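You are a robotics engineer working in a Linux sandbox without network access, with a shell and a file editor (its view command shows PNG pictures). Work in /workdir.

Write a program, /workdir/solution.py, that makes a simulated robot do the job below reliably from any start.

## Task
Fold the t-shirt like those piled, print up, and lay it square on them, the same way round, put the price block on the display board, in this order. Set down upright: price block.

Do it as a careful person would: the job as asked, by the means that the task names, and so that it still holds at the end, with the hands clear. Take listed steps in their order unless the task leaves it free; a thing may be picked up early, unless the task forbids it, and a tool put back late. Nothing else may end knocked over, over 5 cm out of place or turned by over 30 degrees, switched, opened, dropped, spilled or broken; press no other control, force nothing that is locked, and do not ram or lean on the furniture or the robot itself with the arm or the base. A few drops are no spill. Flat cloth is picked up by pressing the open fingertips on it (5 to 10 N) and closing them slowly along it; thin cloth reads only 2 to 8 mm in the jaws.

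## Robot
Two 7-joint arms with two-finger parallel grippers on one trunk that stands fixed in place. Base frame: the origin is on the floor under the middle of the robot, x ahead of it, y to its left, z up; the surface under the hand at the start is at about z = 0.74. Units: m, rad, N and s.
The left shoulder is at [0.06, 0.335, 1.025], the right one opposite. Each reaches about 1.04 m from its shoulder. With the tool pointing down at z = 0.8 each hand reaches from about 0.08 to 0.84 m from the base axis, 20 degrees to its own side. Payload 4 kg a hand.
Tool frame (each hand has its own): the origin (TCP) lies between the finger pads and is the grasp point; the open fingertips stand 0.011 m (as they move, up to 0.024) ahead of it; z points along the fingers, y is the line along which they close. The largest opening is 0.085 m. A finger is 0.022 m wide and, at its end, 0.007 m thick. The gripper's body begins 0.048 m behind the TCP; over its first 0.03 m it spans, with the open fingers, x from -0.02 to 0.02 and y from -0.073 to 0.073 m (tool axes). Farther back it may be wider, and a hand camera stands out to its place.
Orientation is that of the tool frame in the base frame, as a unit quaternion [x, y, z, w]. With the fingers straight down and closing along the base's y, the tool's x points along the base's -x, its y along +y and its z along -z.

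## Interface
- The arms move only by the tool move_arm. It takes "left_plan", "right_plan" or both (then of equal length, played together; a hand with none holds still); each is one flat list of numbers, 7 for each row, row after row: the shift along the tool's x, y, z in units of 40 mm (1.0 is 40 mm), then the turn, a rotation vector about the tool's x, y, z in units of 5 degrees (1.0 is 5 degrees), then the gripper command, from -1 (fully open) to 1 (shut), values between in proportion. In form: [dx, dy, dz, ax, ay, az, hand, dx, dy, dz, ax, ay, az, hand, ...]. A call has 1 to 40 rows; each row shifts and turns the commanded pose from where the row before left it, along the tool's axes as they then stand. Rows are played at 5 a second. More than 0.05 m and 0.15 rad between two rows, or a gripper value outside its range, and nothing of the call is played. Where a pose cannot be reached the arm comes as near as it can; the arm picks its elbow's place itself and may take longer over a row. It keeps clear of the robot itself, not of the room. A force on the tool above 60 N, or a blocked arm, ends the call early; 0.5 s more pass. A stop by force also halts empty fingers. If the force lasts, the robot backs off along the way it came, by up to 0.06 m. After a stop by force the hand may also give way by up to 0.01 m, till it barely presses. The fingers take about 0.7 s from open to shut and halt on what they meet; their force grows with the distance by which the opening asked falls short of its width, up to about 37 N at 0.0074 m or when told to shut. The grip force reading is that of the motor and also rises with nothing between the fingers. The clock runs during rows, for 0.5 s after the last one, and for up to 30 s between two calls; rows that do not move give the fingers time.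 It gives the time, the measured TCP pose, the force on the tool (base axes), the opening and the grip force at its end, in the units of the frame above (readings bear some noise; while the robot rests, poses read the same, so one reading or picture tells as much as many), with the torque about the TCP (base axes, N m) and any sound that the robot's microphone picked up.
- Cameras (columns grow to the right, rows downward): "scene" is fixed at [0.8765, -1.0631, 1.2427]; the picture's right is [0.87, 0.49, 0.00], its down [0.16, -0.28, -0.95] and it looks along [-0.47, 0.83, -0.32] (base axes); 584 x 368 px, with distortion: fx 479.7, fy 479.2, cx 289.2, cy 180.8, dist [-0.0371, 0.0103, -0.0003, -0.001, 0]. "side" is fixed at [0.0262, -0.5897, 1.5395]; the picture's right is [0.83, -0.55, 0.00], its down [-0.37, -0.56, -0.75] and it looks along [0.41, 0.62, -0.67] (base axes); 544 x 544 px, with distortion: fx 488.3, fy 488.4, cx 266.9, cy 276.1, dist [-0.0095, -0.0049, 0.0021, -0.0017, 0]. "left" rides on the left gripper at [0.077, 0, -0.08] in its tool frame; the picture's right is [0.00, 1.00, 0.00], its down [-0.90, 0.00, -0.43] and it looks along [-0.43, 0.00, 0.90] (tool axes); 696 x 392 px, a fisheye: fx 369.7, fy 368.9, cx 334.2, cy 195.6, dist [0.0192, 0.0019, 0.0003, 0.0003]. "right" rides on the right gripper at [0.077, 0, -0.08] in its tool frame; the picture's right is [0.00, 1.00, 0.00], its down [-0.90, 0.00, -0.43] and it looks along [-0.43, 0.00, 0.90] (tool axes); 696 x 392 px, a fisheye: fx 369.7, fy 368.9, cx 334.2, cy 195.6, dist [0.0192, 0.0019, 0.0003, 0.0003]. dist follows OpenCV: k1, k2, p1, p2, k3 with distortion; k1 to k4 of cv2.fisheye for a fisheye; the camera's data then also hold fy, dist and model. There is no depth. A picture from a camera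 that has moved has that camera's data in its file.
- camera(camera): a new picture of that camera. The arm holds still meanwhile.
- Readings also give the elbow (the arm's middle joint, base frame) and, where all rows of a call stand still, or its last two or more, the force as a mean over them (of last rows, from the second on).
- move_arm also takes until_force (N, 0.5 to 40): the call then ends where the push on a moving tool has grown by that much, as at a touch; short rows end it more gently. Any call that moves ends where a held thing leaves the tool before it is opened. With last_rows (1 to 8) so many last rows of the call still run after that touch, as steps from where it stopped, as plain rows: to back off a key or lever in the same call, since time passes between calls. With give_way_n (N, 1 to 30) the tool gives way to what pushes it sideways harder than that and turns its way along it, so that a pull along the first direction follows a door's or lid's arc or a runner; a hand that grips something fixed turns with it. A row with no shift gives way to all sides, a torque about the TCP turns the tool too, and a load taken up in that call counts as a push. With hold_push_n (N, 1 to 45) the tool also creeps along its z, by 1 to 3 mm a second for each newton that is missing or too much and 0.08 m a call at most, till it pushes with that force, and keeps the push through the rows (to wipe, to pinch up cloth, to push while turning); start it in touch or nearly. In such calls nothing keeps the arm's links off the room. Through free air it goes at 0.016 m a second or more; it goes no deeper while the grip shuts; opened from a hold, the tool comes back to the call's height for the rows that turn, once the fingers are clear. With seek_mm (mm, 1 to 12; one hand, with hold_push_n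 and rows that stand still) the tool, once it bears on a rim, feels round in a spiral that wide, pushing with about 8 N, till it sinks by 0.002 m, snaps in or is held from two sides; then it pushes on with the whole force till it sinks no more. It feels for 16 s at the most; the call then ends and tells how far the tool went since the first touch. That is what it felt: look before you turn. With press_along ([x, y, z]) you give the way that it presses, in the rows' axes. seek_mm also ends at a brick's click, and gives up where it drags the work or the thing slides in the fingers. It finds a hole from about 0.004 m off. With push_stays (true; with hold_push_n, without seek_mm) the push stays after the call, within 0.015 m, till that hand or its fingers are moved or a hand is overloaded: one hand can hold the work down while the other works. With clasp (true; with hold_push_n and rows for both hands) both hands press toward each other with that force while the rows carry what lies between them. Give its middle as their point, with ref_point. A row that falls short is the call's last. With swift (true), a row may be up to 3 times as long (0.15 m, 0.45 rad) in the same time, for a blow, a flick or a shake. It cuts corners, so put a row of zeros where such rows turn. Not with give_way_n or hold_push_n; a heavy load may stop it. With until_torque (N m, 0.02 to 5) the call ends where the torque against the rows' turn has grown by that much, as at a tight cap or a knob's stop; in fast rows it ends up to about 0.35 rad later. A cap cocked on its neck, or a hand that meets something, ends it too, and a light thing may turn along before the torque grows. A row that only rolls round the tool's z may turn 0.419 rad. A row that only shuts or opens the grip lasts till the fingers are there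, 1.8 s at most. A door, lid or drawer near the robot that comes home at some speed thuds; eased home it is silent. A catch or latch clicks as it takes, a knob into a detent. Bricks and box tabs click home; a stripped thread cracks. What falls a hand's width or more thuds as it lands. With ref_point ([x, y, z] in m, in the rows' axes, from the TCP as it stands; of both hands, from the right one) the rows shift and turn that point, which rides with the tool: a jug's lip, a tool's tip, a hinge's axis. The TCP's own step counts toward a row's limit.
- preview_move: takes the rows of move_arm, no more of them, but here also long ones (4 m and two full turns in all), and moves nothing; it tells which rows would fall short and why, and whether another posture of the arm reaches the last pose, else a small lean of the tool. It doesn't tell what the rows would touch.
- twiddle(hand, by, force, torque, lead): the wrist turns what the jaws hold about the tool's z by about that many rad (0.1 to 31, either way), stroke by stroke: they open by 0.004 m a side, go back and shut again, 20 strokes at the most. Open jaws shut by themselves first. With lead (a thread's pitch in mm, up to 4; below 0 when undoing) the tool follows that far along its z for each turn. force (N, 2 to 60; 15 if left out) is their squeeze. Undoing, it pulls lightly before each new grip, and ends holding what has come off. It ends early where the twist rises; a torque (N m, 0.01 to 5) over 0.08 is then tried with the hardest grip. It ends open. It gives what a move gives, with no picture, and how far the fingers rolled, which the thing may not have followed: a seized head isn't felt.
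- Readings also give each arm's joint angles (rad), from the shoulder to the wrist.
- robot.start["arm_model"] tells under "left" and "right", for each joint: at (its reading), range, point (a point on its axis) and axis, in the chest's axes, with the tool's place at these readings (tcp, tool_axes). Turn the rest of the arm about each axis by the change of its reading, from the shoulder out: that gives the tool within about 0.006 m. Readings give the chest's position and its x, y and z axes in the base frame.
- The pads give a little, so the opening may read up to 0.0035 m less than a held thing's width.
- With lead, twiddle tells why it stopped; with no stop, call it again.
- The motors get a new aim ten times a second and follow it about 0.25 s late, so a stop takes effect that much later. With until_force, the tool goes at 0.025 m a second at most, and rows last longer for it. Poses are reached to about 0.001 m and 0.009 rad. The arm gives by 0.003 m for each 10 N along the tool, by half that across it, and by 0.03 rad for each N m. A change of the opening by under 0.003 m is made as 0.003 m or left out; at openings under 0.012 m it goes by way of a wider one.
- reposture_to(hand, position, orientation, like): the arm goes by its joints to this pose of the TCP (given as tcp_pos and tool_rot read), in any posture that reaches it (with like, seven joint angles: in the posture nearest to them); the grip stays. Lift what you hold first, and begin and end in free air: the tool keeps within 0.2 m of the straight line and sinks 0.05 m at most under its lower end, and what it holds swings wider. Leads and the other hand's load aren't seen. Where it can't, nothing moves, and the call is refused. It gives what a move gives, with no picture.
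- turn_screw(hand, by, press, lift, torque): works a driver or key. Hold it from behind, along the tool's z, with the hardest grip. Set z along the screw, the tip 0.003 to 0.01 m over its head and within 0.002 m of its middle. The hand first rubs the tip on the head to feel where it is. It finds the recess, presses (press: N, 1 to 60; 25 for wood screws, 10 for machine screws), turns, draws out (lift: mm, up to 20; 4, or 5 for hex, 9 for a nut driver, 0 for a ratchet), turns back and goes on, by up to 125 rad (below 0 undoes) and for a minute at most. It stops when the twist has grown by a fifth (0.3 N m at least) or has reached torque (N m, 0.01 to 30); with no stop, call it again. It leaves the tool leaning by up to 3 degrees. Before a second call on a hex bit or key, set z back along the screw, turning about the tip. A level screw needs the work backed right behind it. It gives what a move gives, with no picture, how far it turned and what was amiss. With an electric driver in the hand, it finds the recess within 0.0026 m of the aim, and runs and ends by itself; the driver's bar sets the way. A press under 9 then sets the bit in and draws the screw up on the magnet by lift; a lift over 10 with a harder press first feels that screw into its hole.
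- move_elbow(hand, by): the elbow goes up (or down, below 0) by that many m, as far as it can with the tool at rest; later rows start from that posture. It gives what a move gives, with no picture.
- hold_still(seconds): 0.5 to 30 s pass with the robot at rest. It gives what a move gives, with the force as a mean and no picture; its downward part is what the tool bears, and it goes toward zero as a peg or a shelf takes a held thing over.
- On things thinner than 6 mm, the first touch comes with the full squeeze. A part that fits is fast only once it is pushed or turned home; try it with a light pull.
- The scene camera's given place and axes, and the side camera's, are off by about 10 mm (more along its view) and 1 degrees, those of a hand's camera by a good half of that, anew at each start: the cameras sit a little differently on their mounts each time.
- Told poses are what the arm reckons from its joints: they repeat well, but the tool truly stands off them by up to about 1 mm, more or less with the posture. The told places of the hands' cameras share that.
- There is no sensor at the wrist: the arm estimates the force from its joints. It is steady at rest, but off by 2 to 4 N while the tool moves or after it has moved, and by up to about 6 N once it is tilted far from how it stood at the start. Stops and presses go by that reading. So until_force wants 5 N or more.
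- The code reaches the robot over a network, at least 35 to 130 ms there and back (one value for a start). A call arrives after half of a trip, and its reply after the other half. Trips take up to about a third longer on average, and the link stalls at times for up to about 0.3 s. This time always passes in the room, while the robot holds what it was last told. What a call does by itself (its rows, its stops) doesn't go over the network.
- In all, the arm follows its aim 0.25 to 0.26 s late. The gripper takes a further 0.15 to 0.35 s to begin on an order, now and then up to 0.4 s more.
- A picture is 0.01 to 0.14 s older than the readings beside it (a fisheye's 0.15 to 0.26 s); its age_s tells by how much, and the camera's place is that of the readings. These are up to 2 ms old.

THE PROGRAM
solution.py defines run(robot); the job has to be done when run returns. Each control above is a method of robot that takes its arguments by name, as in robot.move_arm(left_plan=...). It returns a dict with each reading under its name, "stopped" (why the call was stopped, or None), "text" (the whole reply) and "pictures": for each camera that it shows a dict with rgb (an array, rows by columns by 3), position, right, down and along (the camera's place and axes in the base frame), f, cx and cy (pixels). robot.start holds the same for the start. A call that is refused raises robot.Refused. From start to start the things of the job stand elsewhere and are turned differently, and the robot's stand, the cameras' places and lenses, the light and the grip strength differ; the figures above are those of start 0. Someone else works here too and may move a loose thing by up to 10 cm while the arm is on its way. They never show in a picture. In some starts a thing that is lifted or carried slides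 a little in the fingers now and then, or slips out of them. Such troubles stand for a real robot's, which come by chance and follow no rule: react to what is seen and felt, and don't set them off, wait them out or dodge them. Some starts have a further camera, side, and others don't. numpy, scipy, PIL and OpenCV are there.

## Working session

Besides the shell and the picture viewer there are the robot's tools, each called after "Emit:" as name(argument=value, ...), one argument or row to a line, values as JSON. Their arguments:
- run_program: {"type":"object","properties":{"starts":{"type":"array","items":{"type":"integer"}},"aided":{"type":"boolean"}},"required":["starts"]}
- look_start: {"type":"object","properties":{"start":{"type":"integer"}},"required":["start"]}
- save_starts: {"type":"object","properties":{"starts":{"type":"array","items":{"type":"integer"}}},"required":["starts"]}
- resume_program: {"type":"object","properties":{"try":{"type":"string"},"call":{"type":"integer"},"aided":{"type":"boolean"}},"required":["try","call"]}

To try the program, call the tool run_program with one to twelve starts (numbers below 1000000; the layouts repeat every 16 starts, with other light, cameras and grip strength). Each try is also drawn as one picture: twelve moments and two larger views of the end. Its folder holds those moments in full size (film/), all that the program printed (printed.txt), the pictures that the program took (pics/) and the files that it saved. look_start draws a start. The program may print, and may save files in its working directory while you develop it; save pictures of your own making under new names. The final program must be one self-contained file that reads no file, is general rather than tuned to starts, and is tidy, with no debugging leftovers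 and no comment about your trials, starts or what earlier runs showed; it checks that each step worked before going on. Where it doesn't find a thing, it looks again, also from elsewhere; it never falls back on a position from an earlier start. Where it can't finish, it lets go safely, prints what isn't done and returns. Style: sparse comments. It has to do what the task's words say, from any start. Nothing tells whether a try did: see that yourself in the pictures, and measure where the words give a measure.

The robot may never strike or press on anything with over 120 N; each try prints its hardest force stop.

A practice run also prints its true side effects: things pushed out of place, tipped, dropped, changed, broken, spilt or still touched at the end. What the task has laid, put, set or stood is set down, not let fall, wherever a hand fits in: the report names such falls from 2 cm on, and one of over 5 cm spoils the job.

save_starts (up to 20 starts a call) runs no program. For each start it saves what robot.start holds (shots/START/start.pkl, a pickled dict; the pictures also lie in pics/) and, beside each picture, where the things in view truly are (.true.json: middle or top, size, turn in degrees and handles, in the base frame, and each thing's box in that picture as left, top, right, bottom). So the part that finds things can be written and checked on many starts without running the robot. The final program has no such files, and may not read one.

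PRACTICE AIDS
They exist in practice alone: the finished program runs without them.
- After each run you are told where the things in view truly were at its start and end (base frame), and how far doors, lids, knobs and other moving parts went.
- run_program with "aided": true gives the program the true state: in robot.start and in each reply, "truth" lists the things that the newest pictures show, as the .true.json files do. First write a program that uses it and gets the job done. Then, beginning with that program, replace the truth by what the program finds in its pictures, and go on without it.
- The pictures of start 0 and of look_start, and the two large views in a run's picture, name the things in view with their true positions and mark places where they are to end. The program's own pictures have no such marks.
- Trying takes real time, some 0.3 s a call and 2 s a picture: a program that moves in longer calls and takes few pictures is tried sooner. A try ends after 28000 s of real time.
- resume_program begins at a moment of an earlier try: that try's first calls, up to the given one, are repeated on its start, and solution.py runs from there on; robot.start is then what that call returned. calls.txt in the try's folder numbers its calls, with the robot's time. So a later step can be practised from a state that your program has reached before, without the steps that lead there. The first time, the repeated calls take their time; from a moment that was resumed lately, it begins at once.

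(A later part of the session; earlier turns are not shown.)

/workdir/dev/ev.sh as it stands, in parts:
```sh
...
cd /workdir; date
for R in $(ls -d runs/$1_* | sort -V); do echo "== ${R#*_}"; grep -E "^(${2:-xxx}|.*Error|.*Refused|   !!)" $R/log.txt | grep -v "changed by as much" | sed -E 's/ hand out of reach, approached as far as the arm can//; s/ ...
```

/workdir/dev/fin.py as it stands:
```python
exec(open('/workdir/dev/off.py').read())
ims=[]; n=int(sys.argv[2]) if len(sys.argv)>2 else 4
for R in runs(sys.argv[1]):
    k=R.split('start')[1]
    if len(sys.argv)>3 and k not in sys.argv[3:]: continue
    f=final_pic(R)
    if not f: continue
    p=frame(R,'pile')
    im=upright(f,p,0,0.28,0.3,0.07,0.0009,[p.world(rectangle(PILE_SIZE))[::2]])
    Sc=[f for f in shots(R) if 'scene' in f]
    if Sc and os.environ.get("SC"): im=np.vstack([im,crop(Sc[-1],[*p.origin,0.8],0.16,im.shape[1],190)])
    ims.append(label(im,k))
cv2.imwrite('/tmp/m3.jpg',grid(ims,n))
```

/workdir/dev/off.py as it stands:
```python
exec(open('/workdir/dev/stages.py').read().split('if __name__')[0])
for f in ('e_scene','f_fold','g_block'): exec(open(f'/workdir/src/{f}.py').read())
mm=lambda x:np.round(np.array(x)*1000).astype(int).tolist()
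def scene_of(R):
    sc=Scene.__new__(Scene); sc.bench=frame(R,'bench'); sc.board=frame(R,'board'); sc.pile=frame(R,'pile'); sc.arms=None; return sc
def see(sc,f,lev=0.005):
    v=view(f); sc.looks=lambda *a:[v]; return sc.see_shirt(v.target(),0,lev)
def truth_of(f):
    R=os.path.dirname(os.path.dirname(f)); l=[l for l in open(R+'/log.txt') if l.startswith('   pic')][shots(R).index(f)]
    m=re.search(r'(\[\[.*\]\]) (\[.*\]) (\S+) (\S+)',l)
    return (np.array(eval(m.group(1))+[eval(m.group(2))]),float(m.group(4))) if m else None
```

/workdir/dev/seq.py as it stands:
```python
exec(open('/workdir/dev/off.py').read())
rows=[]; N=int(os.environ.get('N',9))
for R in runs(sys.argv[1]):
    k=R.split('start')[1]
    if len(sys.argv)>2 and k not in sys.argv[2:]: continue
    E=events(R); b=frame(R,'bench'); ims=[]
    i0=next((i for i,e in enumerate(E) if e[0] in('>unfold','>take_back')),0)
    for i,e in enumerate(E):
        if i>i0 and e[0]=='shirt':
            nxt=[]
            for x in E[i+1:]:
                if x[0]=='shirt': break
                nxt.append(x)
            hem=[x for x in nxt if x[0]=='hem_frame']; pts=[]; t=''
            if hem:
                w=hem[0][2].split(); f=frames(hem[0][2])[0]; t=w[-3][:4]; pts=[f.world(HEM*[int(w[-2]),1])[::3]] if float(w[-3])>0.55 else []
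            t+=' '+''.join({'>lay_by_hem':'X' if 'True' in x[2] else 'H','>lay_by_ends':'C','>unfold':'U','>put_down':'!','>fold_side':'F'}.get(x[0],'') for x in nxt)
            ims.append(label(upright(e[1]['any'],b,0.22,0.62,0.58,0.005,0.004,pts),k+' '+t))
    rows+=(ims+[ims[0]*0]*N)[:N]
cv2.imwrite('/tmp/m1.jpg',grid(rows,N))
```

Emit:
run_program(
  starts=[32,34,35,36,37,38,39,42,45,46,47,49],
  aided=true,
)

```text
start 32: the program ran to its end; ended at 533 s after 185 calls; force stops 0; side effects: none; picture: runs/031_start32/film.png
truly, at the start (base frame, m): yellow t-shirt middle [0.53, -0.367, 0.772], its own corners (two of the hem, then the upper outer ends) [[0.456, -0.396, 0.741], [0.523, -0.366, 0.741], [0.608, -0.445, 0.741], [0.454, -0.311, 0.741]], the middle of its top edge [0.617, -0.363, 0.745], 20% lying open; price block middle [0.403, 0.467, 0.758], turned -84.0 degrees; display board top [0.376, 0.209, 0.752], turned -74.0 degrees; folded yellow t-shirt middle [0.534, 0.253, 0.783], turned -73.0 degrees; folded yellow t-shirt middle [0.536, 0.256, 0.762], turned -74.0 degrees; display board middle [0.501, 0.245, 0.746], turned -74.0 degrees
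truly, at the end (base frame, m): yellow t-shirt middle [0.564, -0.219, 0.746], its own corners (two of the hem, then the upper outer ends) [[0.514, -0.463, 0.751], [0.77, -0.312, 0.742], [0.729, -0.031, 0.748], [0.305, -0.238, 0.744]], the middle of its top edge [0.481, -0.044, 0.742], 92% lying open; price block middle [0.403, 0.467, 0.758], turned -84.0 degrees; display board top [0.376, 0.209, 0.752], turned -74.0 degrees; folded yellow t-shirt middle [0.534, 0.253, 0.783], turned -73.0 degrees; folded yellow t-shirt middle [0.536, 0.257, 0.762], turned -74.0 degrees; display board middle [0.501, 0.245, 0.746], turned -74.0 degrees

start 34: the program ran to its end; ended at 429 s after 163 calls; force stops 0; side effects: none; picture: runs/031_start34/film.png
truly, at the start (base frame, m): yellow t-shirt middle [0.652, -0.438, 0.772], its own corners (two of the hem, then the upper outer ends) [[0.573, -0.447, 0.741], [0.645, -0.435, 0.741], [0.707, -0.534, 0.741], [0.592, -0.365, 0.741]], the middle of its top edge [0.737, -0.456, 0.745], 21% lying open; price block middle [0.511, 0.403, 0.758], turned -84.0 degrees; display board top [0.46, 0.152, 0.752], turned -87.0 degrees; folded yellow t-shirt middle [0.624, 0.158, 0.783], turned -86.0 degrees; folded yellow t-shirt middle [0.626, 0.161, 0.762], turned -88.0 degrees; display board middle [0.59, 0.158, 0.746], turned -87.0 degrees
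truly, at the end (base frame, m): yellow t-shirt middle [0.612, 0.156, 0.807], its own corners (two of the hem, then the upper outer ends) [[0.713, 0.213, 0.804], [0.702, 0.115, 0.802], [0.661, 0.204, 0.812], [0.655, 0.146, 0.812]], the middle of its top edge [0.733, 0.163, 0.795], 28% lying open; price block middle [0.459, 0.151, 0.77], turned -87.0 degrees; display board top [0.46, 0.152, 0.752], turned -87.0 degrees; folded yellow t-shirt middle [0.624, 0.158, 0.783], turned -86.0 degrees; display board middle [0.59, 0.158, 0.746], turned -87.0 degrees; folded yellow t-shirt middle [0.626, 0.161, 0.762], turned -88.0 degrees

start 35: the program ran to its end; ended at 347 s after 126 calls; force stops 0; side effects: none; picture: runs/031_start35/film.png
truly, at the start (base frame, m): yellow t-shirt middle [0.681, -0.469, 0.772], its own corners (two of the hem, then the upper outer ends) [[0.604, -0.449, 0.741], [0.676, -0.463, 0.741], [0.697, -0.578, 0.741], [0.652, -0.379, 0.741]], the middle of its top edge [0.754, -0.516, 0.745], 21% lying open; price block middle [0.519, 0.378, 0.758], turned -63.0 degrees; display board top [0.461, 0.207, 0.752], turned -97.0 degrees; folded yellow t-shirt middle [0.623, 0.185, 0.783], turned -96.0 degrees; display board middle [0.59, 0.191, 0.746], turned -97.0 degrees; folded yellow t-shirt middle [0.626, 0.188, 0.762], turned -98.0 degrees
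truly, at the end (base frame, m): yellow t-shirt middle [0.611, 0.184, 0.807], its own corners (two of the hem, then the upper outer ends) [[0.694, 0.209, 0.798], [0.683, 0.132, 0.796], [0.67, 0.223, 0.809], [0.651, 0.114, 0.81]], the middle of its top edge [0.737, 0.168, 0.795], 28% lying open; price block middle [0.463, 0.206, 0.77], turned -96.0 degrees; display board top [0.461, 0.207, 0.752], turned -97.0 degrees; folded yellow t-shirt middle [0.623, 0.185, 0.783], turned -96.0 degrees; display board middle [0.59, 0.191, 0.746], turned -97.0 degrees; folded yellow t-shirt middle [0.626, 0.188, 0.762], turned -98.0 degrees

start 36: the program ran to its end; ended at 517 s after 204 calls; force stops 0; side effects: none; picture: runs/031_start36/film.png
truly, at the start (base frame, m): yellow t-shirt middle [0.443, -0.579, 0.772], its own corners (two of the hem, then the upper outer ends) [[0.364, -0.569, 0.741], [0.437, -0.575, 0.741], [0.473, -0.685, 0.741], [0.403, -0.494, 0.741]], the middle of its top edge [0.521, -0.618, 0.745], 21% lying open; price block middle [0.411, 0.31, 0.758], turned -92.0 degrees; display board top [0.377, 0.084, 0.752], turned -88.0 degrees; folded yellow t-shirt middle [0.54, 0.087, 0.783], turned -88.0 degrees; folded yellow t-shirt middle [0.543, 0.09, 0.762], turned -89.0 degrees; display board middle [0.507, 0.088, 0.746], turned -88.0 degrees
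truly, at the end (base frame, m): yellow t-shirt middle [0.615, -0.313, 0.744], its own corners (two of the hem, then the upper outer ends) [[0.873, -0.415, 0.744], [0.786, -0.129, 0.745], [0.439, -0.161, 0.758], [0.547, -0.501, 0.756]], the middle of its top edge [0.429, -0.36, 0.742], 92% lying open; price block middle [0.411, 0.31, 0.758], turned -92.0 degrees; display board top [0.377, 0.084, 0.752], turned -88.0 degrees; folded yellow t-shirt middle [0.541, 0.087, 0.783], turned -88.0 degrees; display board middle [0.507, 0.088, 0.746], turned -88.0 degrees; folded yellow t-shirt middle [0.543, 0.09, 0.762], turned -89.0 degrees

start 37: the program ran to its end; ended at 240 s after 98 calls; force stops 0; side effects: none; picture: runs/031_start37/film.png
truly, at the start (base frame, m): yellow t-shirt middle [0.505, -0.268, 0.772], its own corners (two of the hem, then the upper outer ends) [[0.426, -0.275, 0.741], [0.498, -0.265, 0.741], [0.557, -0.365, 0.741], [0.448, -0.193, 0.741]], the middle of its top edge [0.589, -0.289, 0.745], 21% lying open; price block middle [0.472, 0.503, 0.758], turned -101.0 degrees; display board top [0.426, 0.291, 0.752], turned -88.0 degrees; folded yellow t-shirt middle [0.589, 0.295, 0.783], turned -87.0 degrees; display board middle [0.556, 0.296, 0.746], turned -88.0 degrees; folded yellow t-shirt middle [0.592, 0.299, 0.762], turned -88.0 degrees
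truly, at the end (base frame, m): yellow t-shirt middle [0.581, 0.298, 0.807], its own corners (two of the hem, then the upper outer ends) [[0.659, 0.338, 0.801], [0.673, 0.284, 0.803], [0.622, 0.334, 0.817], [0.624, 0.263, 0.807]], the middle of its top edge [0.695, 0.302, 0.786], 27% lying open; price block middle [0.429, 0.291, 0.77], turned -88.0 degrees; display board top [0.426, 0.291, 0.752], turned -88.0 degrees; folded yellow t-shirt middle [0.567, 0.297, 0.783], turned -89.0 degrees; display board middle [0.556, 0.296, 0.746], turned -88.0 degrees; folded yellow t-shirt middle [0.592, 0.299, 0.762], turned -88.0 degrees

start 38: the program ran to its end; ended at 436 s after 168 calls; force stops 0; side effects: none; picture: runs/031_start38/film.png
truly, at the start (base frame, m): yellow t-shirt middle [0.707, -0.388, 0.772], its own corners (two of the hem, then the upper outer ends) [[0.63, -0.367, 0.741], [0.701, -0.383, 0.741], [0.722, -0.497, 0.741], [0.679, -0.298, 0.741]], the middle of its top edge [0.779, -0.436, 0.745], 20% lying open; price block middle [0.599, 0.504, 0.758], turned -114.0 degrees; display board top [0.57, 0.258, 0.752], turned -95.0 degrees; folded yellow t-shirt middle [0.732, 0.241, 0.783], turned -95.0 degrees; display board middle [0.699, 0.246, 0.746], turned -95.0 degrees; folded yellow t-shirt middle [0.735, 0.243, 0.762], turned -96.0 degrees
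truly, at the end (base frame, m): yellow t-shirt middle [0.723, 0.247, 0.806], its own corners (two of the hem, then the upper outer ends) [[0.827, 0.339, 0.791], [0.814, 0.192, 0.801], [0.772, 0.237, 0.817], [0.779, 0.192, 0.805]], the middle of its top edge [0.835, 0.228, 0.795], 29% lying open; price block middle [0.568, 0.255, 0.77], turned -95.0 degrees; display board top [0.57, 0.258, 0.752], turned -95.0 degrees; folded yellow t-shirt middle [0.732, 0.241, 0.783], turned -95.0 degrees; display board middle [0.699, 0.246, 0.746], turned -95.0 degrees; folded yellow t-shirt middle [0.735, 0.243, 0.762], turned -96.0 degrees

start 39: the program ran to its end; ended at 328 s after 122 calls; force stops 0; side effects: none; picture: runs/031_start39/film.png
truly, at the start (base frame, m): yellow t-shirt middle [0.389, -0.446, 0.772], its own corners (two of the hem, then the upper outer ends) [[0.313, -0.467, 0.741], [0.382, -0.444, 0.741], [0.458, -0.532, 0.741], [0.32, -0.382, 0.741]], the middle of its top edge [0.476, -0.451, 0.745], 21% lying open; price block middle [0.358, 0.454, 0.758], turned -83.0 degrees; display board top [0.311, 0.197, 0.752], turned -93.0 degrees; folded yellow t-shirt middle [0.474, 0.187, 0.783], turned -92.0 degrees; folded yellow t-shirt middle [0.477, 0.19, 0.762], turned -94.0 degrees; display board middle [0.441, 0.191, 0.746], turned -93.0 degrees
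truly, at the end (base frame, m): yellow t-shirt middle [0.461, 0.188, 0.808], its own corners (two of the hem, then the upper outer ends) [[0.549, 0.226, 0.798], [0.549, 0.169, 0.799], [0.507, 0.243, 0.81], [0.496, 0.129, 0.805]], the middle of its top edge [0.585, 0.185, 0.795], 26% lying open; price block middle [0.31, 0.198, 0.77], turned -93.0 degrees; display board top [0.311, 0.197, 0.752], turned -93.0 degrees; folded yellow t-shirt middle [0.474, 0.187, 0.783], turned -92.0 degrees; display board middle [0.441, 0.191, 0.746], turned -93.0 degrees; folded yellow t-shirt middle [0.477, 0.19, 0.762], turned -94.0 degrees

start 42: the program ran to its end; ended at 594 s after 198 calls; force stops 0; side effects: none; picture: runs/031_start42/film.png
truly, at the start (base frame, m): yellow t-shirt middle [0.622, -0.396, 0.772], its own corners (two of the hem, then the upper outer ends) [[0.548, -0.37, 0.741], [0.618, -0.39, 0.741], [0.63, -0.506, 0.741], [0.601, -0.304, 0.741]], the middle of its top edge [0.691, -0.449, 0.745], 20% lying open; price block middle [0.481, 0.453, 0.758], turned -114.0 degrees; display board top [0.411, 0.251, 0.752], turned -99.0 degrees; folded yellow t-shirt middle [0.572, 0.224, 0.783], turned -98.0 degrees; folded yellow t-shirt middle [0.575, 0.226, 0.762], turned -100.0 degrees; display board middle [0.539, 0.231, 0.746], turned -99.0 degrees
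truly, at the end (base frame, m): yellow t-shirt middle [0.795, -0.149, 0.762], its own corners (two of the hem, then the upper outer ends) [[0.719, -0.008, 0.76], [0.811, 0.007, 0.742], [0.739, -0.164, 0.754], [0.748, -0.113, 0.745]], the middle of its top edge [0.872, -0.302, 0.76], 23% lying open; price block middle [0.481, 0.453, 0.758], turned -114.0 degrees; display board top [0.411, 0.251, 0.752], turned -99.0 degrees; folded yellow t-shirt middle [0.572, 0.224, 0.783], turned -98.0 degrees; folded yellow t-shirt middle [0.575, 0.226, 0.762], turned -100.0 degrees; display board middle [0.539, 0.231, 0.746], turned -99.0 degrees

start 45: the program ran to its end; ended at 241 s after 97 calls; force stops 0; side effects: none; picture: runs/031_start45/film.png
truly, at the start (base frame, m): yellow t-shirt middle [0.645, -0.473, 0.772], its own corners (two of the hem, then the upper outer ends) [[0.57, -0.448, 0.741], [0.64, -0.467, 0.741], [0.655, -0.583, 0.741], [0.623, -0.381, 0.741]], the middle of its top edge [0.715, -0.525, 0.745], 20% lying open; price block middle [0.534, 0.4, 0.758], turned -64.0 degrees; display board top [0.452, 0.15, 0.752], turned -85.0 degrees; folded yellow t-shirt middle [0.615, 0.161, 0.783], turned -84.0 degrees; display board middle [0.582, 0.161, 0.746], turned -85.0 degrees; folded yellow t-shirt middle [0.618, 0.165, 0.762], turned -86.0 degrees
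truly, at the end (base frame, m): yellow t-shirt middle [0.605, 0.168, 0.807], its own corners (two of the hem, then the upper outer ends) [[0.679, 0.217, 0.797], [0.681, 0.168, 0.797], [0.642, 0.214, 0.807], [0.674, 0.115, 0.81]], the middle of its top edge [0.728, 0.178, 0.794], 27% lying open; price block middle [0.453, 0.15, 0.77], turned -85.0 degrees; display board top [0.452, 0.15, 0.752], turned -85.0 degrees; folded yellow t-shirt middle [0.615, 0.161, 0.783], turned -84.0 degrees; display board middle [0.582, 0.161, 0.746], turned -85.0 degrees; folded yellow t-shirt middle [0.618, 0.165, 0.762], turned -86.0 degrees

start 46: the program ran to its end; ended at 458 s after 171 calls; force stops 0; side effects: none; picture: runs/031_start46/film.png
truly, at the start (base frame, m): yellow t-shirt middle [0.518, 0.024, 0.772], its own corners (two of the hem, then the upper outer ends) [[0.447, -0.013, 0.741], [0.51, 0.024, 0.741], [0.603, -0.046, 0.741], [0.436, 0.072, 0.741]], the middle of its top edge [0.604, 0.037, 0.745], 20% lying open; price block middle [0.413, 0.911, 0.758], turned -81.0 degrees; display board top [0.381, 0.712, 0.752], turned -105.0 degrees; folded yellow t-shirt middle [0.538, 0.667, 0.783], turned -105.0 degrees; folded yellow t-shirt middle [0.542, 0.669, 0.762], turned -106.0 degrees; display board middle [0.507, 0.678, 0.746], turned -105.0 degrees
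truly, at the end (base frame, m): yellow t-shirt middle [0.53, 0.668, 0.806], its own corners (two of the hem, then the upper outer ends) [[0.629, 0.706, 0.798], [0.596, 0.598, 0.797], [0.583, 0.695, 0.813], [0.588, 0.629, 0.802]], the middle of its top edge [0.647, 0.636, 0.795], 30% lying open; price block middle [0.378, 0.718, 0.77], turned -106.0 degrees; display board top [0.381, 0.712, 0.752], turned -105.0 degrees; folded yellow t-shirt middle [0.538, 0.667, 0.783], turned -105.0 degrees; display board middle [0.507, 0.678, 0.746], turned -105.0 degrees; folded yellow t-shirt middle [0.542, 0.669, 0.762], turned -106.0 degrees

start 47: the program ran to its end; ended at 325 s after 123 calls; force stops 0; side effects: none; picture: runs/031_start47/film.png
truly, at the start (base frame, m): yellow t-shirt middle [0.459, -0.403, 0.772], its own corners (two of the hem, then the upper outer ends) [[0.382, -0.422, 0.741], [0.452, -0.401, 0.741], [0.526, -0.491, 0.741], [0.392, -0.337, 0.741]], the middle of its top edge [0.546, -0.411, 0.745], 21% lying open; price block middle [0.43, 0.504, 0.758], turned -69.0 degrees; display board top [0.365, 0.31, 0.752], turned -93.0 degrees; folded yellow t-shirt middle [0.528, 0.298, 0.783], turned -93.0 degrees; folded yellow t-shirt middle [0.531, 0.301, 0.762], turned -94.0 degrees; display board middle [0.495, 0.302, 0.746], turned -93.0 degrees
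truly, at the end (base frame, m): yellow t-shirt middle [0.517, 0.291, 0.808], its own corners (two of the hem, then the upper outer ends) [[0.613, 0.322, 0.801], [0.597, 0.248, 0.803], [0.561, 0.327, 0.813], [0.568, 0.284, 0.811]], the middle of its top edge [0.636, 0.294, 0.795], 27% lying open; price block middle [0.361, 0.308, 0.77], turned -93.0 degrees; display board top [0.365, 0.31, 0.752], turned -93.0 degrees; folded yellow t-shirt middle [0.529, 0.298, 0.783], turned -93.0 degrees; display board middle [0.495, 0.302, 0.746], turned -93.0 degrees; folded yellow t-shirt middle [0.531, 0.301, 0.762], turned -94.0 degrees

start 49: the program ran to its end; ended at 280 s after 111 calls; force stops 0; side effects: none; picture: runs/031_start49/film.png
truly, at the start (base frame, m): yellow t-shirt middle [0.639, -0.446, 0.772], its own corners (two of the hem, then the upper outer ends) [[0.561, -0.434, 0.741], [0.633, -0.441, 0.741], [0.666, -0.553, 0.741], [0.602, -0.359, 0.741]], the middle of its top edge [0.716, -0.487, 0.745], 21% lying open; price block middle [0.585, 0.312, 0.758], turned -87.0 degrees; display board top [0.515, 0.114, 0.752], turned -88.0 degrees; folded yellow t-shirt middle [0.679, 0.118, 0.783], turned -87.0 degrees; display board middle [0.645, 0.119, 0.746], turned -88.0 degrees; folded yellow t-shirt middle [0.681, 0.121, 0.762], turned -89.0 degrees
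truly, at the end (base frame, m): yellow t-shirt middle [0.676, 0.116, 0.807], its own corners (two of the hem, then the upper outer ends) [[0.773, 0.183, 0.798], [0.77, 0.081, 0.803], [0.707, 0.158, 0.819], [0.735, 0.068, 0.803]], the middle of its top edge [0.793, 0.126, 0.794], 27% lying open; price block middle [0.517, 0.112, 0.77], turned -88.0 degrees; display board top [0.515, 0.114, 0.752], turned -88.0 degrees; folded yellow t-shirt middle [0.678, 0.118, 0.783], turned -87.0 degrees; display board middle [0.645, 0.119, 0.746], turned -88.0 degrees; folded yellow t-shirt middle [0.681, 0.121, 0.762], turned -89.0 degrees
```

```bash
cd /workdir; N=11 python3 dev/seq.py 031 32 36 42; python3 dev/fin.py 031 9 34 35 37 38 39 45 46 47 49; python3 -c "
import cv2,numpy as np
a=cv2.imread('/tmp/m1.jpg');b=cv2.imread('/tmp/m3.jpg');b=cv2.resize(b,None,fx=a.shape[1]/b.shape[1],fy=a.shape[1]/b.shape[1],interpolation=cv2.INTER_AREA);cv2.imwrite('/tmp/m1.jpg',np.vstack([a,b]))"; for k in 32 36; do echo == $k; grep -E '^(Trouble|Not done|>|   !!)' runs/031_start$k/log.txt | tail -14 | sed 's/hand out of reach, approached as far as the arm can//' | cut -c1-230; done; grep -c '!!' runs/031*/log.txt | tr '\n' ' ' | sed 's/runs.031_start//g; s/.log.txt//g'; grep '^inspect' runs/031*/log.txt | grep False
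```

```text
== 32
>lay_by_ends #122   [0.477, -0.383] [0.732, 0.007] 0.466
>lay_by_ends #134   [0.43, -0.12] [0.794, -0.409] 0.464
>lay_by_hem #144   [0.415, -0.254] 10.8 -1
>lay_by_ends #151   [0.455, 0.011] [0.792, -0.017] 0.338
>lay_by_ends #162   [0.296, -0.252] [0.726, -0.019] 0.48
Trouble in lay_by_ends the t-shirt has been moved
>put_down #167 
>lay_by_ends #171   [0.298, -0.249] [0.731, -0.022] 0.48
Trouble in lay_by_ends the t-shirt has been moved
>put_down #176 
Trouble in spread the t-shirt would not lie flat
Trouble in fold_and_lay the t-shirt would not lie flat
>put_down #180 
>unfold #184  [0.31, -0.237] 0 [0.562, -0.215]
== 36
Trouble in put_down a hand did not get there
Trouble in run a hand did not get there
>put_down #195 
   !! 196 left : row 4 (row 4: the arm would meet the other arm; short by 0.037 m and 0.0 rad) [0.257, 1.079, -1.246, 1.325, 0.998, 1.414, -1.248] [0.407, 1.077, 0.262, 0.658, 0.318, 1.197, -1.255]
   !! 197 left : row 1 [0.257, 1.079, -1.246, 1.325, 0.998, 1.414, -1.25] [0.407, 1.077, 0.26, 0.658, 0.318, 1.197, -1.255]
   !! 198 left : row 4 (row 4: the arm would meet the other arm; short by 0.038 m and 0.0 rad) [0.257, 1.08, -1.244, 1.326, 0.998, 1.412, -1.25] [0.407, 1.077, 0.262, 0.658, 0.318, 1.197, -1.255]
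   !! 199 left : row 1 [0.257, 1.08, -1.244, 1.326, 0.998, 1.412, -1.25] [0.407, 1.077, 0.262, 0.658, 0.318, 1.197, -1.255]
   !! 200 left : row 4 (row 4: the arm would meet the other arm; short by 0.038 m and 0.0 rad) [0.257, 1.08, -1.244, 1.326, 0.998, 1.412, -1.25] [0.407, 1.077, 0.262, 0.658, 0.318, 1.197, -1.255]
   !! 201 left : row 1 [0.257, 1.08, -1.244, 1.326, 0.998, 1.412, -1.25] [0.407, 1.077, 0.262, 0.658, 0.318, 1.197, -1.255]
   !! 202 left : row 4 (row 4: the arm would meet the other arm; short by 0.038 m and 0.0 rad) [0.257, 1.08, -1.244, 1.326, 0.998, 1.412, -1.25] [0.407, 1.077, 0.26, 0.658, 0.318, 1.197, -1.255]
   !! 203 left : row 1 [0.257, 1.08, -1.244, 1.326, 0.998, 1.412, -1.25] [0.407, 1.077, 0.262, 0.658, 0.318, 1.197, -1.255]
Trouble in go a hand did not get there
Trouble in put_down a hand did not get there
Not done: fold the t-shirt and lay it on the pile; put the price block on the display board (a hand did not get there).
32:1 34:1 35:1 36:47 37:1 38:0 39:1 42:0 45:0 46:1 47:1 49:1 runs/031_start32/log.txt:inspect False #78
runs/031_start36/log.txt:inspect False #80
```

View /tmp/m1.jpg

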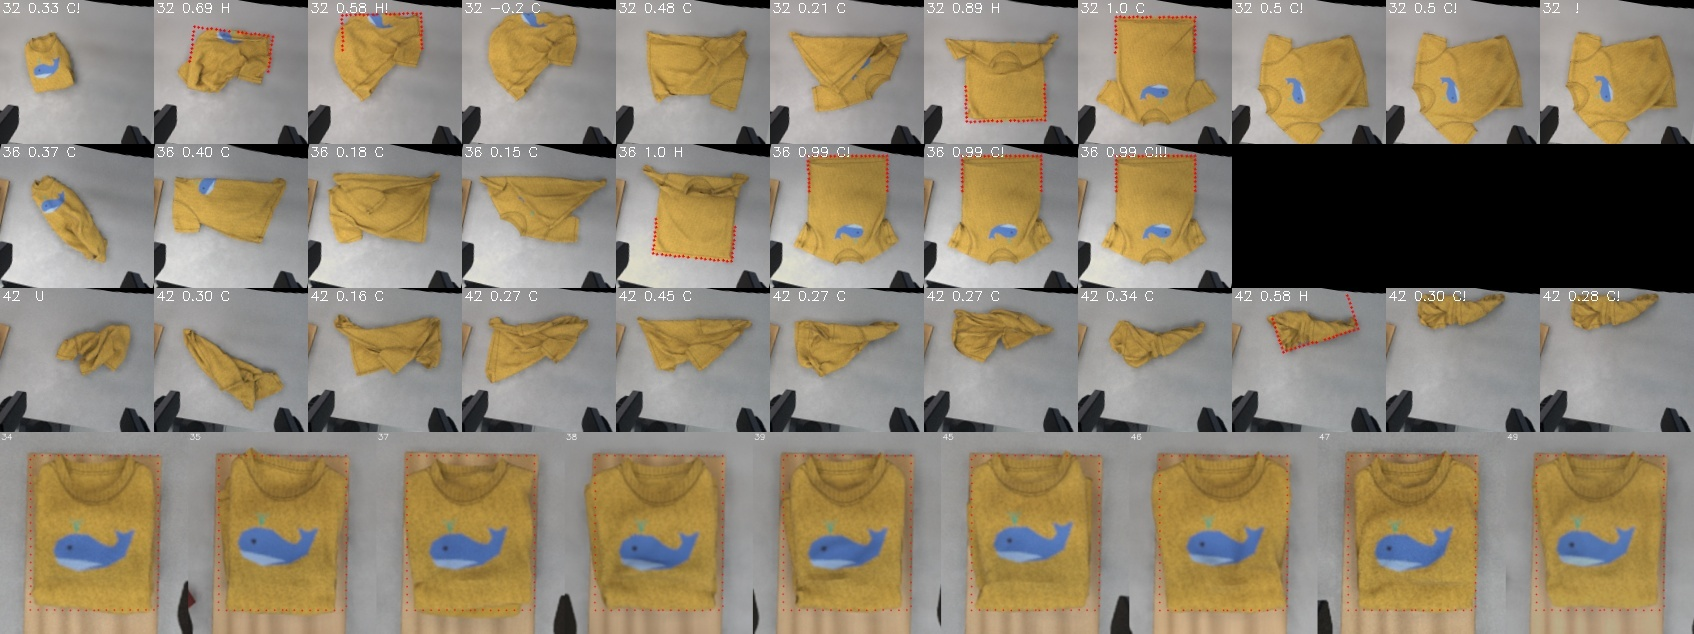

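```bash
cd /workdir && wc -l src/*.py && cat src/a_head.py src/b_arm.py src/c_view.py
```

```text
   40 src/a_head.py
  208 src/b_arm.py
  204 src/c_view.py
   37 src/d_shapes.py
   94 src/e_scene.py
  408 src/f_fold.py
   94 src/g_block.py
 1085 total
"""Fold the t-shirt onto its pile, then stand the price block on the display board."""
from contextlib import contextmanager, suppress
from itertools import combinations

import cv2
import numpy as np
from scipy.ndimage import map_coordinates
from scipy.optimize import least_squares, minimize
from scipy.spatial.transform import Rotation as Rot

HANDS = ("left", "right")
SIDE = {"left": 1, "right": -1}
OTHER = {"left": "right", "right": "left"}
SHOULDER = {h: np.array([0.06, 0.335 * SIDE[h], 1.025]) for h in HANDS}
UPPER_ARM, FOREARM = 0.4208, 0.3143
TABLE = 0.74
OPEN = 0.085


def unit(deg):
    return np.array([np.cos(np.radians(deg)), np.sin(np.radians(deg))])


def azim(v):
    return float(np.degrees(np.arctan2(v[1], v[0])))


def wrap(deg, half=180):
    return (deg + half) % (2 * half) - half


def norm(v):
    return float(np.linalg.norm(v))


def axes(deg):
    """Rows: the direction deg and the direction to its left."""
    return np.array([unit(deg), unit(deg + 90)])


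# ---------------------------------------------------------------- hand poses
# A pose is [x, y, height, lean x, lean y, spin, opening]: the middle between the fingertips, the height of their
# lowest corner over the table, the way the fingers point off the vertical (degrees), the side that the camera
# is on (degrees), and the opening.

def pose(xy, z, lean=(0, 0), spin=0, opening=0):
    return np.array([xy[0], xy[1], z, lean[0], lean[1], spin, opening], float)


def alter(s, xy=None, z=None, lean=None, spin=None, opening=None, by=(0, 0), up=0):
    old = (s[:2], s[2], s[3:5], s[5], s[6])
    s = pose(*(o if n is None else n for o, n in zip(old, (xy, z, lean, spin, opening))))
    s[:3] += [by[0], by[1], up]
    return s


def tool_axes(lean, spin):
    turn = Rot.from_rotvec([lean[1], -lean[0], 0], degrees=True) * Rot.from_euler("z", spin, degrees=True)
    return turn.as_matrix() * [1, -1, -1]


def tip_offset(tool, opening):
    """From the TCP to the point that a pose gives."""
    ahead = 0.024 - 0.057 * (1 - np.sqrt(1 - ((opening / 2 - 0.005) / 0.057) ** 2))
    drop = abs(tool[2, 0]) * 0.011 + abs(tool[2, 1]) * (opening / 2 + 0.007)
    return tool[:, 2] * ahead - [0, 0, drop + TABLE]


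def tcp_of(s):
    tool = tool_axes(s[3:5], s[5])
    return s[:3] - tip_offset(tool, s[6]), tool


def joints_of(hand, tcp, tool):
    """Where the elbow, when it is up, and the wrist are, from the shoulder."""
    wrist = tcp - 0.31 * tool[:, 2] - SHOULDER[hand]
    span = norm(wrist)
    out = wrist / span
    up = np.array([0, 0, 1.0]) - out[2] * out
    dip = np.arccos(np.clip((span ** 2 + FOREARM ** 2 - UPPER_ARM ** 2) / (2 * span * FOREARM), -1, 1))
    return wrist - FOREARM * (np.cos(dip) * out - np.sin(dip) * up / norm(up)), wrist


def strain(hand, s):
    """How far the arm is overstretched, and how far it is cramped (in reach: both 0 or less)."""
    tcp, tool = tcp_of(s)
    elbow, wrist = joints_of(hand, tcp, tool)
    span = norm(wrist)
    bend = np.arccos(np.clip((wrist - elbow) @ tool[:, 2] / FOREARM, -1, 1)) if span > 0.4 else 0
    return max(span - 0.705, 0.2 * (bend - 1.88)), 0.32 - span


def fit(hand, s):
    """The pose, leant outward or inward just as far as the arm's reach asks, and drawn in if that won't do."""
    far, cramped = strain(hand, s)
    if max(far, cramped) <= 0:
        return s
    out = s[:3] + [0, 0, TABLE] - SHOULDER[hand]
    if far > 0:
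        which, utmost = 0, unit(azim(out)) * azim([-out[2], norm(out[:2])])
    else:
        which, utmost = 1, s[3:5] - 70 * unit(azim(out))
    low, high = s[3:5], utmost
    for _ in range(9):
        middle = (low + high) / 2
        if strain(hand, alter(s, lean=middle))[which] > 0:
            low = middle
        else:
            high = middle
    s = alter(s, lean=high)
    return alter(s, by=-unit(azim(out)) * max(strain(hand, s)[0] - 0.015, 0))


def level_pose(hand, xy, z, closing, opening, lean=(0, 0), spin_near=None):
    """The pose in reach, with both fingertips level, that is nearest to the closing line and the lean asked."""
    near = azim(xy - SHOULDER[hand][:2]) if spin_near is None else spin_near
    spin = near + wrap(closing + 90 - near, 90)
    pitch = np.dot(lean, unit(spin))
    options = sorted(((t, p) for t in range(-60, 61, 6) for p in range(-60, 61, 3)),
                     key=lambda o: o[0] ** 2 + 0.5 * (o[1] - pitch) ** 2)
    for turn, p in options:
        s = pose(xy, z, p * unit(spin + turn), spin + turn, opening)
        wrist = SHOULDER[hand] + joints_of(hand, *tcp_of(s))[1]
        if max(strain(hand, s)) <= 0 and norm((wrist - SHOULDER[OTHER[hand]])[:2]) > 0.24:
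            return s
    return fit(hand, pose(xy, z, lean, spin, opening))


class Trouble(Exception):
    """A step did not work."""


class Arms:
    def __init__(self, robot):
        self.robot = robot
        self.reading = robot.start
        self.aim, self.at = {}, {}
        for h in HANDS:
            self.take_stock(h, min(self.width(h), OPEN))

    def tcp(self, hand):
        return np.array(self.reading[hand + "_tcp_pos"], float), Rot.from_quat(self.reading[hand + "_tool_rot"]).as_matrix()

    def width(self, hand):
        return self.reading[hand + "_gripper_width"]

    def force(self, hand):
        return np.array(self.reading[hand + "_ft_force"], float)

    def take_stock(self, hand, opening):
        tcp, tool = self.aim[hand] = self.tcp(hand)
        lean = np.degrees(np.arccos(np.clip(-tool[2, 2], -1, 1))) * unit(azim(tool[:, 2]))
        spin = azim((tool_axes(lean, 0) * [1, -1, -1]).T @ tool[:, 0])
        near = azim(tcp - SHOULDER[hand]) - SIDE[hand] * np.degrees(self.reading[hand + "_joint angles"][6])
        if hand in self.at:
            near = self.at[hand][5]
        tip = tcp + tip_offset(tool, opening)
        self.at[hand] = pose(tip, tip[2], lean, near + wrap(spin - near), opening)

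    def holds(self, hand, least=0.001):
        return self.at[hand][6] == 0 and self.width(hand) > least

    def play(self, tracks, **options):
        """Plays one pose a row for each hand. False if the robot stopped or fell short."""
        for first in range(0, len(next(iter(tracks.values()))), 40):
            plans = {}
            for h, track in tracks.items():
                rows = []
                for s in track[first:first + 40]:
                    (p, tool), (q, turned) = self.aim[h], tcp_of(s)
                    turn = Rot.from_matrix(tool.T @ turned).as_rotvec(degrees=True)
                    rows += [*(tool.T @ (q - p) / 0.04), *(turn / 5), np.clip(1 - 2 * s[6] / OPEN, -1, 1)]
                    self.aim[h], self.at[h] = (q, turned), s
                plans[h + "_plan"] = [float(v) for v in rows]
            self.reading = self.robot.move_arm(**plans, **options)
            cut_short = self.reading["stopped"] or "out of reach" in self.reading["text"]
            if cut_short or any(norm(self.tcp(h)[0] - self.aim[h][0]) > 0.02 for h in tracks):
                for h, track in tracks.items():
                    self.take_stock(h, min((s[6] for s in track), key=lambda o: abs(o - self.width(h))))
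                return False
        return True

    def rows(self, ways, step, limit):
        tracks = {h: [self.at[h]] for h in ways}
        for k in range(max(len(way) for way in ways.values())):
            ends = {h: (tracks[h][-1], fit(h, way[min(k, len(way) - 1)])) for h, way in ways.items()}
            n = 1 + int(max(max(norm(b[:3] - a[:3]) / step, norm(b[3:6] - a[3:6]) / (8 * limit)) for a, b in ends.values()))
            for n in range(n, n + 60):
                legs = {h: [a + (b - a) * t for t in np.linspace(0, 1, n + 1)] for h, (a, b) in ends.items()}
                for h, leg in legs.items():
                    slack = leg[0] - fit(h, leg[0])
                    legs[h] = [fit(h, s) + slack * (1 - i / n) for i, s in enumerate(leg)]
                frames = [[tcp_of(s) for s in leg] for leg in legs.values()]
                if all(norm(p - q) < 0.05 * limit and Rot.from_matrix(a.T @ b).magnitude() < 0.15 * limit
                       for leg in frames for (p, a), (q, b) in zip(leg, leg[1:])):
                    break
            for h in ways:
                tracks[h] += legs[h][1:]
        return {h: track[1:] for h, track in tracks.items()}

    def go(self, ways, step=0.045, **options):
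        """ways: for each hand its poses in turn. step: metres a row."""
        for _ in range(4):
            tracks = self.rows(ways, step, 2.4 if options.get("swift") else 0.98)
            if self.play(tracks, **options):
                return
            still_held = "left the tool" in self.reading["text"] and all(map(self.holds, ways))
            if "out of reach" not in self.reading["text"] and not still_held:
                break
            done = sum(np.linalg.norm((np.array(t) - self.at[h])[:, :3], axis=1) for h, t in tracks.items()).argmin()
            ways = {h: track[done:] for h, track in tracks.items()}
            self.untwist()
            self.raise_elbows(0.01)
        raise Trouble(self.reading["stopped"] or "a hand did not get there")

    def hurry(self, ways):
        self.go(ways, 0.08, swift=True)

    def together(self, *stops, step=0.045):
        """Each stop gives a pose for each hand. Where one hand has to fall short, the other does so too."""
        short = [max((fit(h, s)[:2] - s[:2] for h, s in stop.items()), key=norm) for stop in stops]
        self.go({h: [alter(stop[h], by=by) for stop, by in zip(stops, short)] for h in stops[0]}, step)

    def feel(self, hand, s, force):
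        """Moves toward the pose till something is touched. False if nothing was."""
        return not self.play(self.rows({hand: [s]}, 0.003, 0.98), until_force=force)

    def raise_elbows(self, allowed=0.04):
        for h in HANDS:
            sag = SHOULDER[h][2] + joints_of(h, *self.aim[h])[0][2] - self.reading[h + "_elbow"][2]
            if sag > allowed:
                with suppress(self.robot.Refused):
                    self.reading = self.robot.move_elbow(hand=h, by=float(min(sag - 0.003, 0.2)))

    def untwist(self):
        """Brings an arm that has wound itself up back to the plain posture, if its hand is empty and in free air."""
        for h in HANDS:
            q = self.reading[h + "_joint angles"]
            free = self.at[h][2] > 0.13 and self.at[h][6] > 0 and self.width(h) < self.at[h][6] + 0.005
            if free and (min(q[1], q[5]) < 0 or max(abs(q[0]), abs(q[2]), abs(q[4])) > 1.5):
                tcp, tool = self.aim[h]
                with suppress(self.robot.Refused):
                    self.reading = self.robot.reposture_to(
                        hand=h, position=tcp.tolist(), orientation=Rot.from_matrix(tool).as_quat().tolist(),
                        like=[0, 0.6, -0.4, 1.6, 0.25, 1.0, 0])
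                    self.take_stock(h, self.at[h][6])


# ---------------------------------------------------------------- pictures

def finger_outline():
    """Points on the open pads' outline as a hand camera sees it, in the tool frame."""
    corners = np.array([[10.5, 43.8, 8.3], [10.5, 41.3, 8.3], [-8.2, 41.3, 8.3], [-8.2, 41.3, -20]]) / 1000
    line = np.concatenate([np.linspace(a, b, 7)[1:-1] for a, b in zip(corners, corners[1:])])
    return np.concatenate([line, line * [1, -1, 1]])


def sample(image, uv):
    return map_coordinates(image, [uv[..., 1], uv[..., 0]], order=1, mode="nearest")


def signed_distance(mask):
    mask = mask.astype(np.uint8)
    outside, inside = (cv2.distanceTransform(m, cv2.DIST_L2, 5) for m in (1 - mask, mask))
    return cv2.GaussianBlur(outside - inside + mask - 0.5, (0, 0), 0.8)


class View:
    """A hand camera's picture. mount: the camera's shift and turn on its mount, in its own axes."""

    def __init__(self, pic, mount=None):
        self.pic = pic
        self.rgb = np.asarray(pic["rgb"], np.uint8)
        self.remount(np.zeros(6) if mount is None else mount)

    def remount(self, mount):
        told = np.array([self.pic[k] for k in ("right", "down", "along")], float).T
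        self.origin = np.array(self.pic["position"], float) + told @ mount[:3]
        self.axes = told @ Rot.from_rotvec(mount[3:]).as_matrix()

    def project(self, points):
        d = (np.asarray(points, float) - self.origin) @ self.axes
        r = np.hypot(d[..., 0], d[..., 1]) + 1e-9
        t = np.arctan2(r, d[..., 2])
        scale = t * np.polyval([*self.pic["dist"][::-1], 1], t * t) / r
        return np.stack([self.pic["cx"] + self.pic["f"] * d[..., 0] * scale,
                         self.pic["cy"] + self.pic["fy"] * d[..., 1] * scale], -1)

    def target(self):
        """The place on the table in the middle of the picture."""
        return self.origin[:2] + self.axes[:2, 2] * (TABLE - self.origin[2]) / self.axes[2, 2]

    def find_mount(self, tcp, tool):
        """The mounting error that puts the open fingers where the picture shows them."""
        value = cv2.GaussianBlur(self.rgb.max(2).astype(np.float32), (0, 0), 0.7)
        dark = value < np.maximum(0.6 * cv2.dilate(value, np.ones((7, 7))), 0.45 * np.median(value))
        _, labels = cv2.connectedComponents(cv2.morphologyEx(dark.astype(np.uint8), cv2.MORPH_OPEN, np.ones((5, 5))))
        distance = signed_distance(np.isin(labels, labels[-1][labels[-1] > 0]))
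        points = tcp + finger_outline() @ tool.T
        spread = np.array([0.003, 0.003, 0.008, 0.006, 0.006, 0.006])

        def misfit(x):
            self.remount(x * spread)
            return np.concatenate([sample(distance, self.project(points)), x])

        fits = [least_squares(misfit, [x, y, 0, 0, 0, 0], loss="soft_l1", diff_step=1e-3)
                for x in (-1.5, 0.01, 1.5) for y in (-1, 1)]
        return min(fits, key=lambda f: f.cost).x * spread

    def colours(self):
        """The picture with the table made grey, at brightness 1."""
        rgb = self.rgb.astype(np.float32)
        flat = rgb[::3, ::3].reshape(-1, 3)
        grey = flat[(flat.min(1) > 0.68 * flat.max(1)) & (flat.max(1) > 60)]
        return rgb / (np.median(grey, 0) if len(grey) > 200 else np.float32(128))


class Map:
    """A picture laid out on the level plane at a height over the table. Rows run along x, columns along y."""

    def __init__(self, view, middle, reach, height, cell=0.0015):
        self.view, self.cell, self.height = view, cell, height
        self.corner = np.asarray(middle, float) - reach
        steps = np.arange(0, 2 * reach, cell)
        self.xy = self.corner + np.stack(np.meshgrid(steps, steps, indexing="ij"), -1)
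        uv = view.project(np.dstack([self.xy, np.full(self.xy.shape[:2], TABLE + height)])).astype(np.float32)
        self.rgb = cv2.remap(view.colours(), uv[..., 0], uv[..., 1], cv2.INTER_LINEAR)
        r, g, b = cv2.split(cv2.GaussianBlur(self.rgb, (0, 0), 0.001 / cell) + 0.01)
        self.warmth = 1 - b / np.minimum(r, 1.25 * g)
        self.red = np.minimum(r - g, r - 2 * g + b) > 0.06 + 0.16 * r
        self.print = self.tidy((b > 1.35 * r) & (b > 0.5))
        self.cloth = self.tidy((self.warmth > 0.36) & (r > 0.15) & (g > 0.5 * r))
        self.yellow = self.cloth & (self.warmth > 0.52)
        self.hidden = self.grow(self.tidy((np.maximum(r, b) < 0.4) & ~self.cloth, 0.008), 0.008)

    def disc(self, size):
        n = 2 * int(round(size / self.cell / 2)) + 1
        return cv2.getStructuringElement(cv2.MORPH_ELLIPSE, (n, n))

    def tidy(self, mask, size=0.003):
        return cv2.morphologyEx(mask.astype(np.uint8), cv2.MORPH_OPEN, self.disc(size)) > 0

    def grow(self, mask, by):
        return cv2.dilate(mask.astype(np.uint8), self.disc(2 * by)) > 0

    def print_on_cloth(self):
        return self.grow(self.print & self.grow(self.cloth, 0.03), 0.005)

    def read(self, layer, points):
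        return sample(layer.astype(np.float32, copy=False), ((points - self.corner) / self.cell)[..., ::-1])

    def seams(self):
        """How much darker than its surroundings the cloth is."""
        light = self.rgb[..., 0] + self.rgb[..., 1] + 0.01
        fine, coarse = (cv2.GaussianBlur(light, (0, 0), s / self.cell) for s in (0.001, 0.004))
        dark = np.clip(1 - fine / coarse, 0, 0.12) * self.cloth * ~self.hidden
        return cv2.GaussianBlur(dark, (0, 0), 0.002 / self.cell)

    def search(self, layer, model, angles, middle, radius):
        """The frame near the middle in which the model's points read most from the layer, and what they read."""
        layer = layer.astype(np.float32)
        allowed = np.linalg.norm(self.xy - middle, axis=2) < radius
        half = int(np.linalg.norm(model, axis=1).max() / self.cell) + 2
        found = []
        for angle in angles:
            kernel = np.zeros((2 * half + 1, 2 * half + 1), np.float32)
            np.add.at(kernel, tuple(np.round(model @ axes(angle) / self.cell).astype(int).T + half), 1)
            score = cv2.filter2D(layer, -1, kernel, borderType=cv2.BORDER_CONSTANT) * allowed
            found.append((score.max(), angle, *self.xy.reshape(-1, 2)[score.argmax()]))
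        _, angle, *origin = max(found)

        def frame(d):
            return Frame(origin + d[:2] * 0.002, angle + d[2])

        best = minimize(lambda d: -self.read(layer, frame(d).world(model)).mean(), np.zeros(3), method="Nelder-Mead",
                        bounds=[(-5, 5)] * 3, options={"initial_simplex": np.eye(4, 3), "xatol": 0.1})
        return frame(best.x), -best.fun

    def patches(self, mask, least):
        """The mask's patches of at least that area, largest first."""
        contours = cv2.findContours(mask.astype(np.uint8), cv2.RETR_EXTERNAL, cv2.CHAIN_APPROX_NONE)[0]
        contours = sorted(contours, key=cv2.contourArea, reverse=True)
        return [Patch(self, c) for c in contours if cv2.contourArea(c) * self.cell ** 2 > least]


class Patch:
    def __init__(self, chart, contour):
        self.map = chart
        self.mask = cv2.drawContours(np.zeros(chart.xy.shape[:2], np.uint8), [contour], 0, 1, -1) > 0
        self.outline = chart.corner + contour[:, 0, ::-1] * chart.cell
        self.area = self.mask.sum() * chart.cell ** 2
        self.middle = chart.xy[self.mask].mean(0)
        self.distance = signed_distance(self.mask) * chart.cell
        self.unseen = float(np.mean(chart.read(chart.hidden, self.outline)))

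    def beyond(self, points):
        """How far points lie outside of the patch."""
        return self.map.read(self.distance, points)

    def tip(self, near):
        """The frame at the outline's nearest point that runs on along it, with the patch on its right."""
        line, n = self.outline, int(0.02 / self.map.cell)
        i = np.linalg.norm(line - near, axis=1).argmin()
        return Frame(line[i], azim(line[i - n] - line[i - n // 4]))

    def corners(self):
        """The outline's square corners."""
        n = int(0.02 / self.map.cell)
        line = self.outline
        before, after = np.roll(line, n, 0) - line, np.roll(line, -n, 0) - line
        sharp = (before * after).sum(1) / (np.linalg.norm(before, axis=1) * np.linalg.norm(after, axis=1) + 1e-9)
        sharp[self.beyond(line + (before + after) / 2) > 0] = -1
        found = []
        while sharp.max() > -0.42 or len(found) < 2:
            i = sharp.argmax()
            sharp[np.arange(i - n, i + n + 1) % len(line)] = -1
            found.append(line[i])
        return found

    def match(self, model, guess, turns=range(-24, 25, 4), radius=0.08):
        """The frame that lays the model's points on the outline, and the share of them that then lie on it."""
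        near = np.where(self.map.hidden, 0.5, 1 / (1 + (self.distance / 0.005) ** 2))
        frame, _ = self.map.search(near, model, guess.angle + np.array(turns), guess.origin, radius)
        return frame, float(np.mean(abs(self.beyond(frame.world(model))) < 0.008))


class Frame:
    """A place and a direction on the table. Its own points are (along, to the left)."""

    def __init__(self, origin, angle):
        self.origin, self.angle = np.array(origin, float), float(angle)
        self.ahead, self.left = axes(angle)

    def world(self, points):
        return self.origin + np.asarray(points, float) @ axes(self.angle)

    def own(self, points):
        return (np.asarray(points, float) - self.origin) @ axes(self.angle).T


def both_sides(*lines, spacing=0.006):
    """Points along the lines and along their mirror images."""
    points = np.concatenate([np.linspace(a, b, int(norm(np.subtract(b, a)) / spacing) + 2)[:-1]
                             for line in lines for a, b in zip(line, line[1:])])
    return np.concatenate([points, points * [1, -1]])


def farthest(points, direction):
    reach = points @ direction
    return points[reach > reach.max() - 0.002].mean(0)
```

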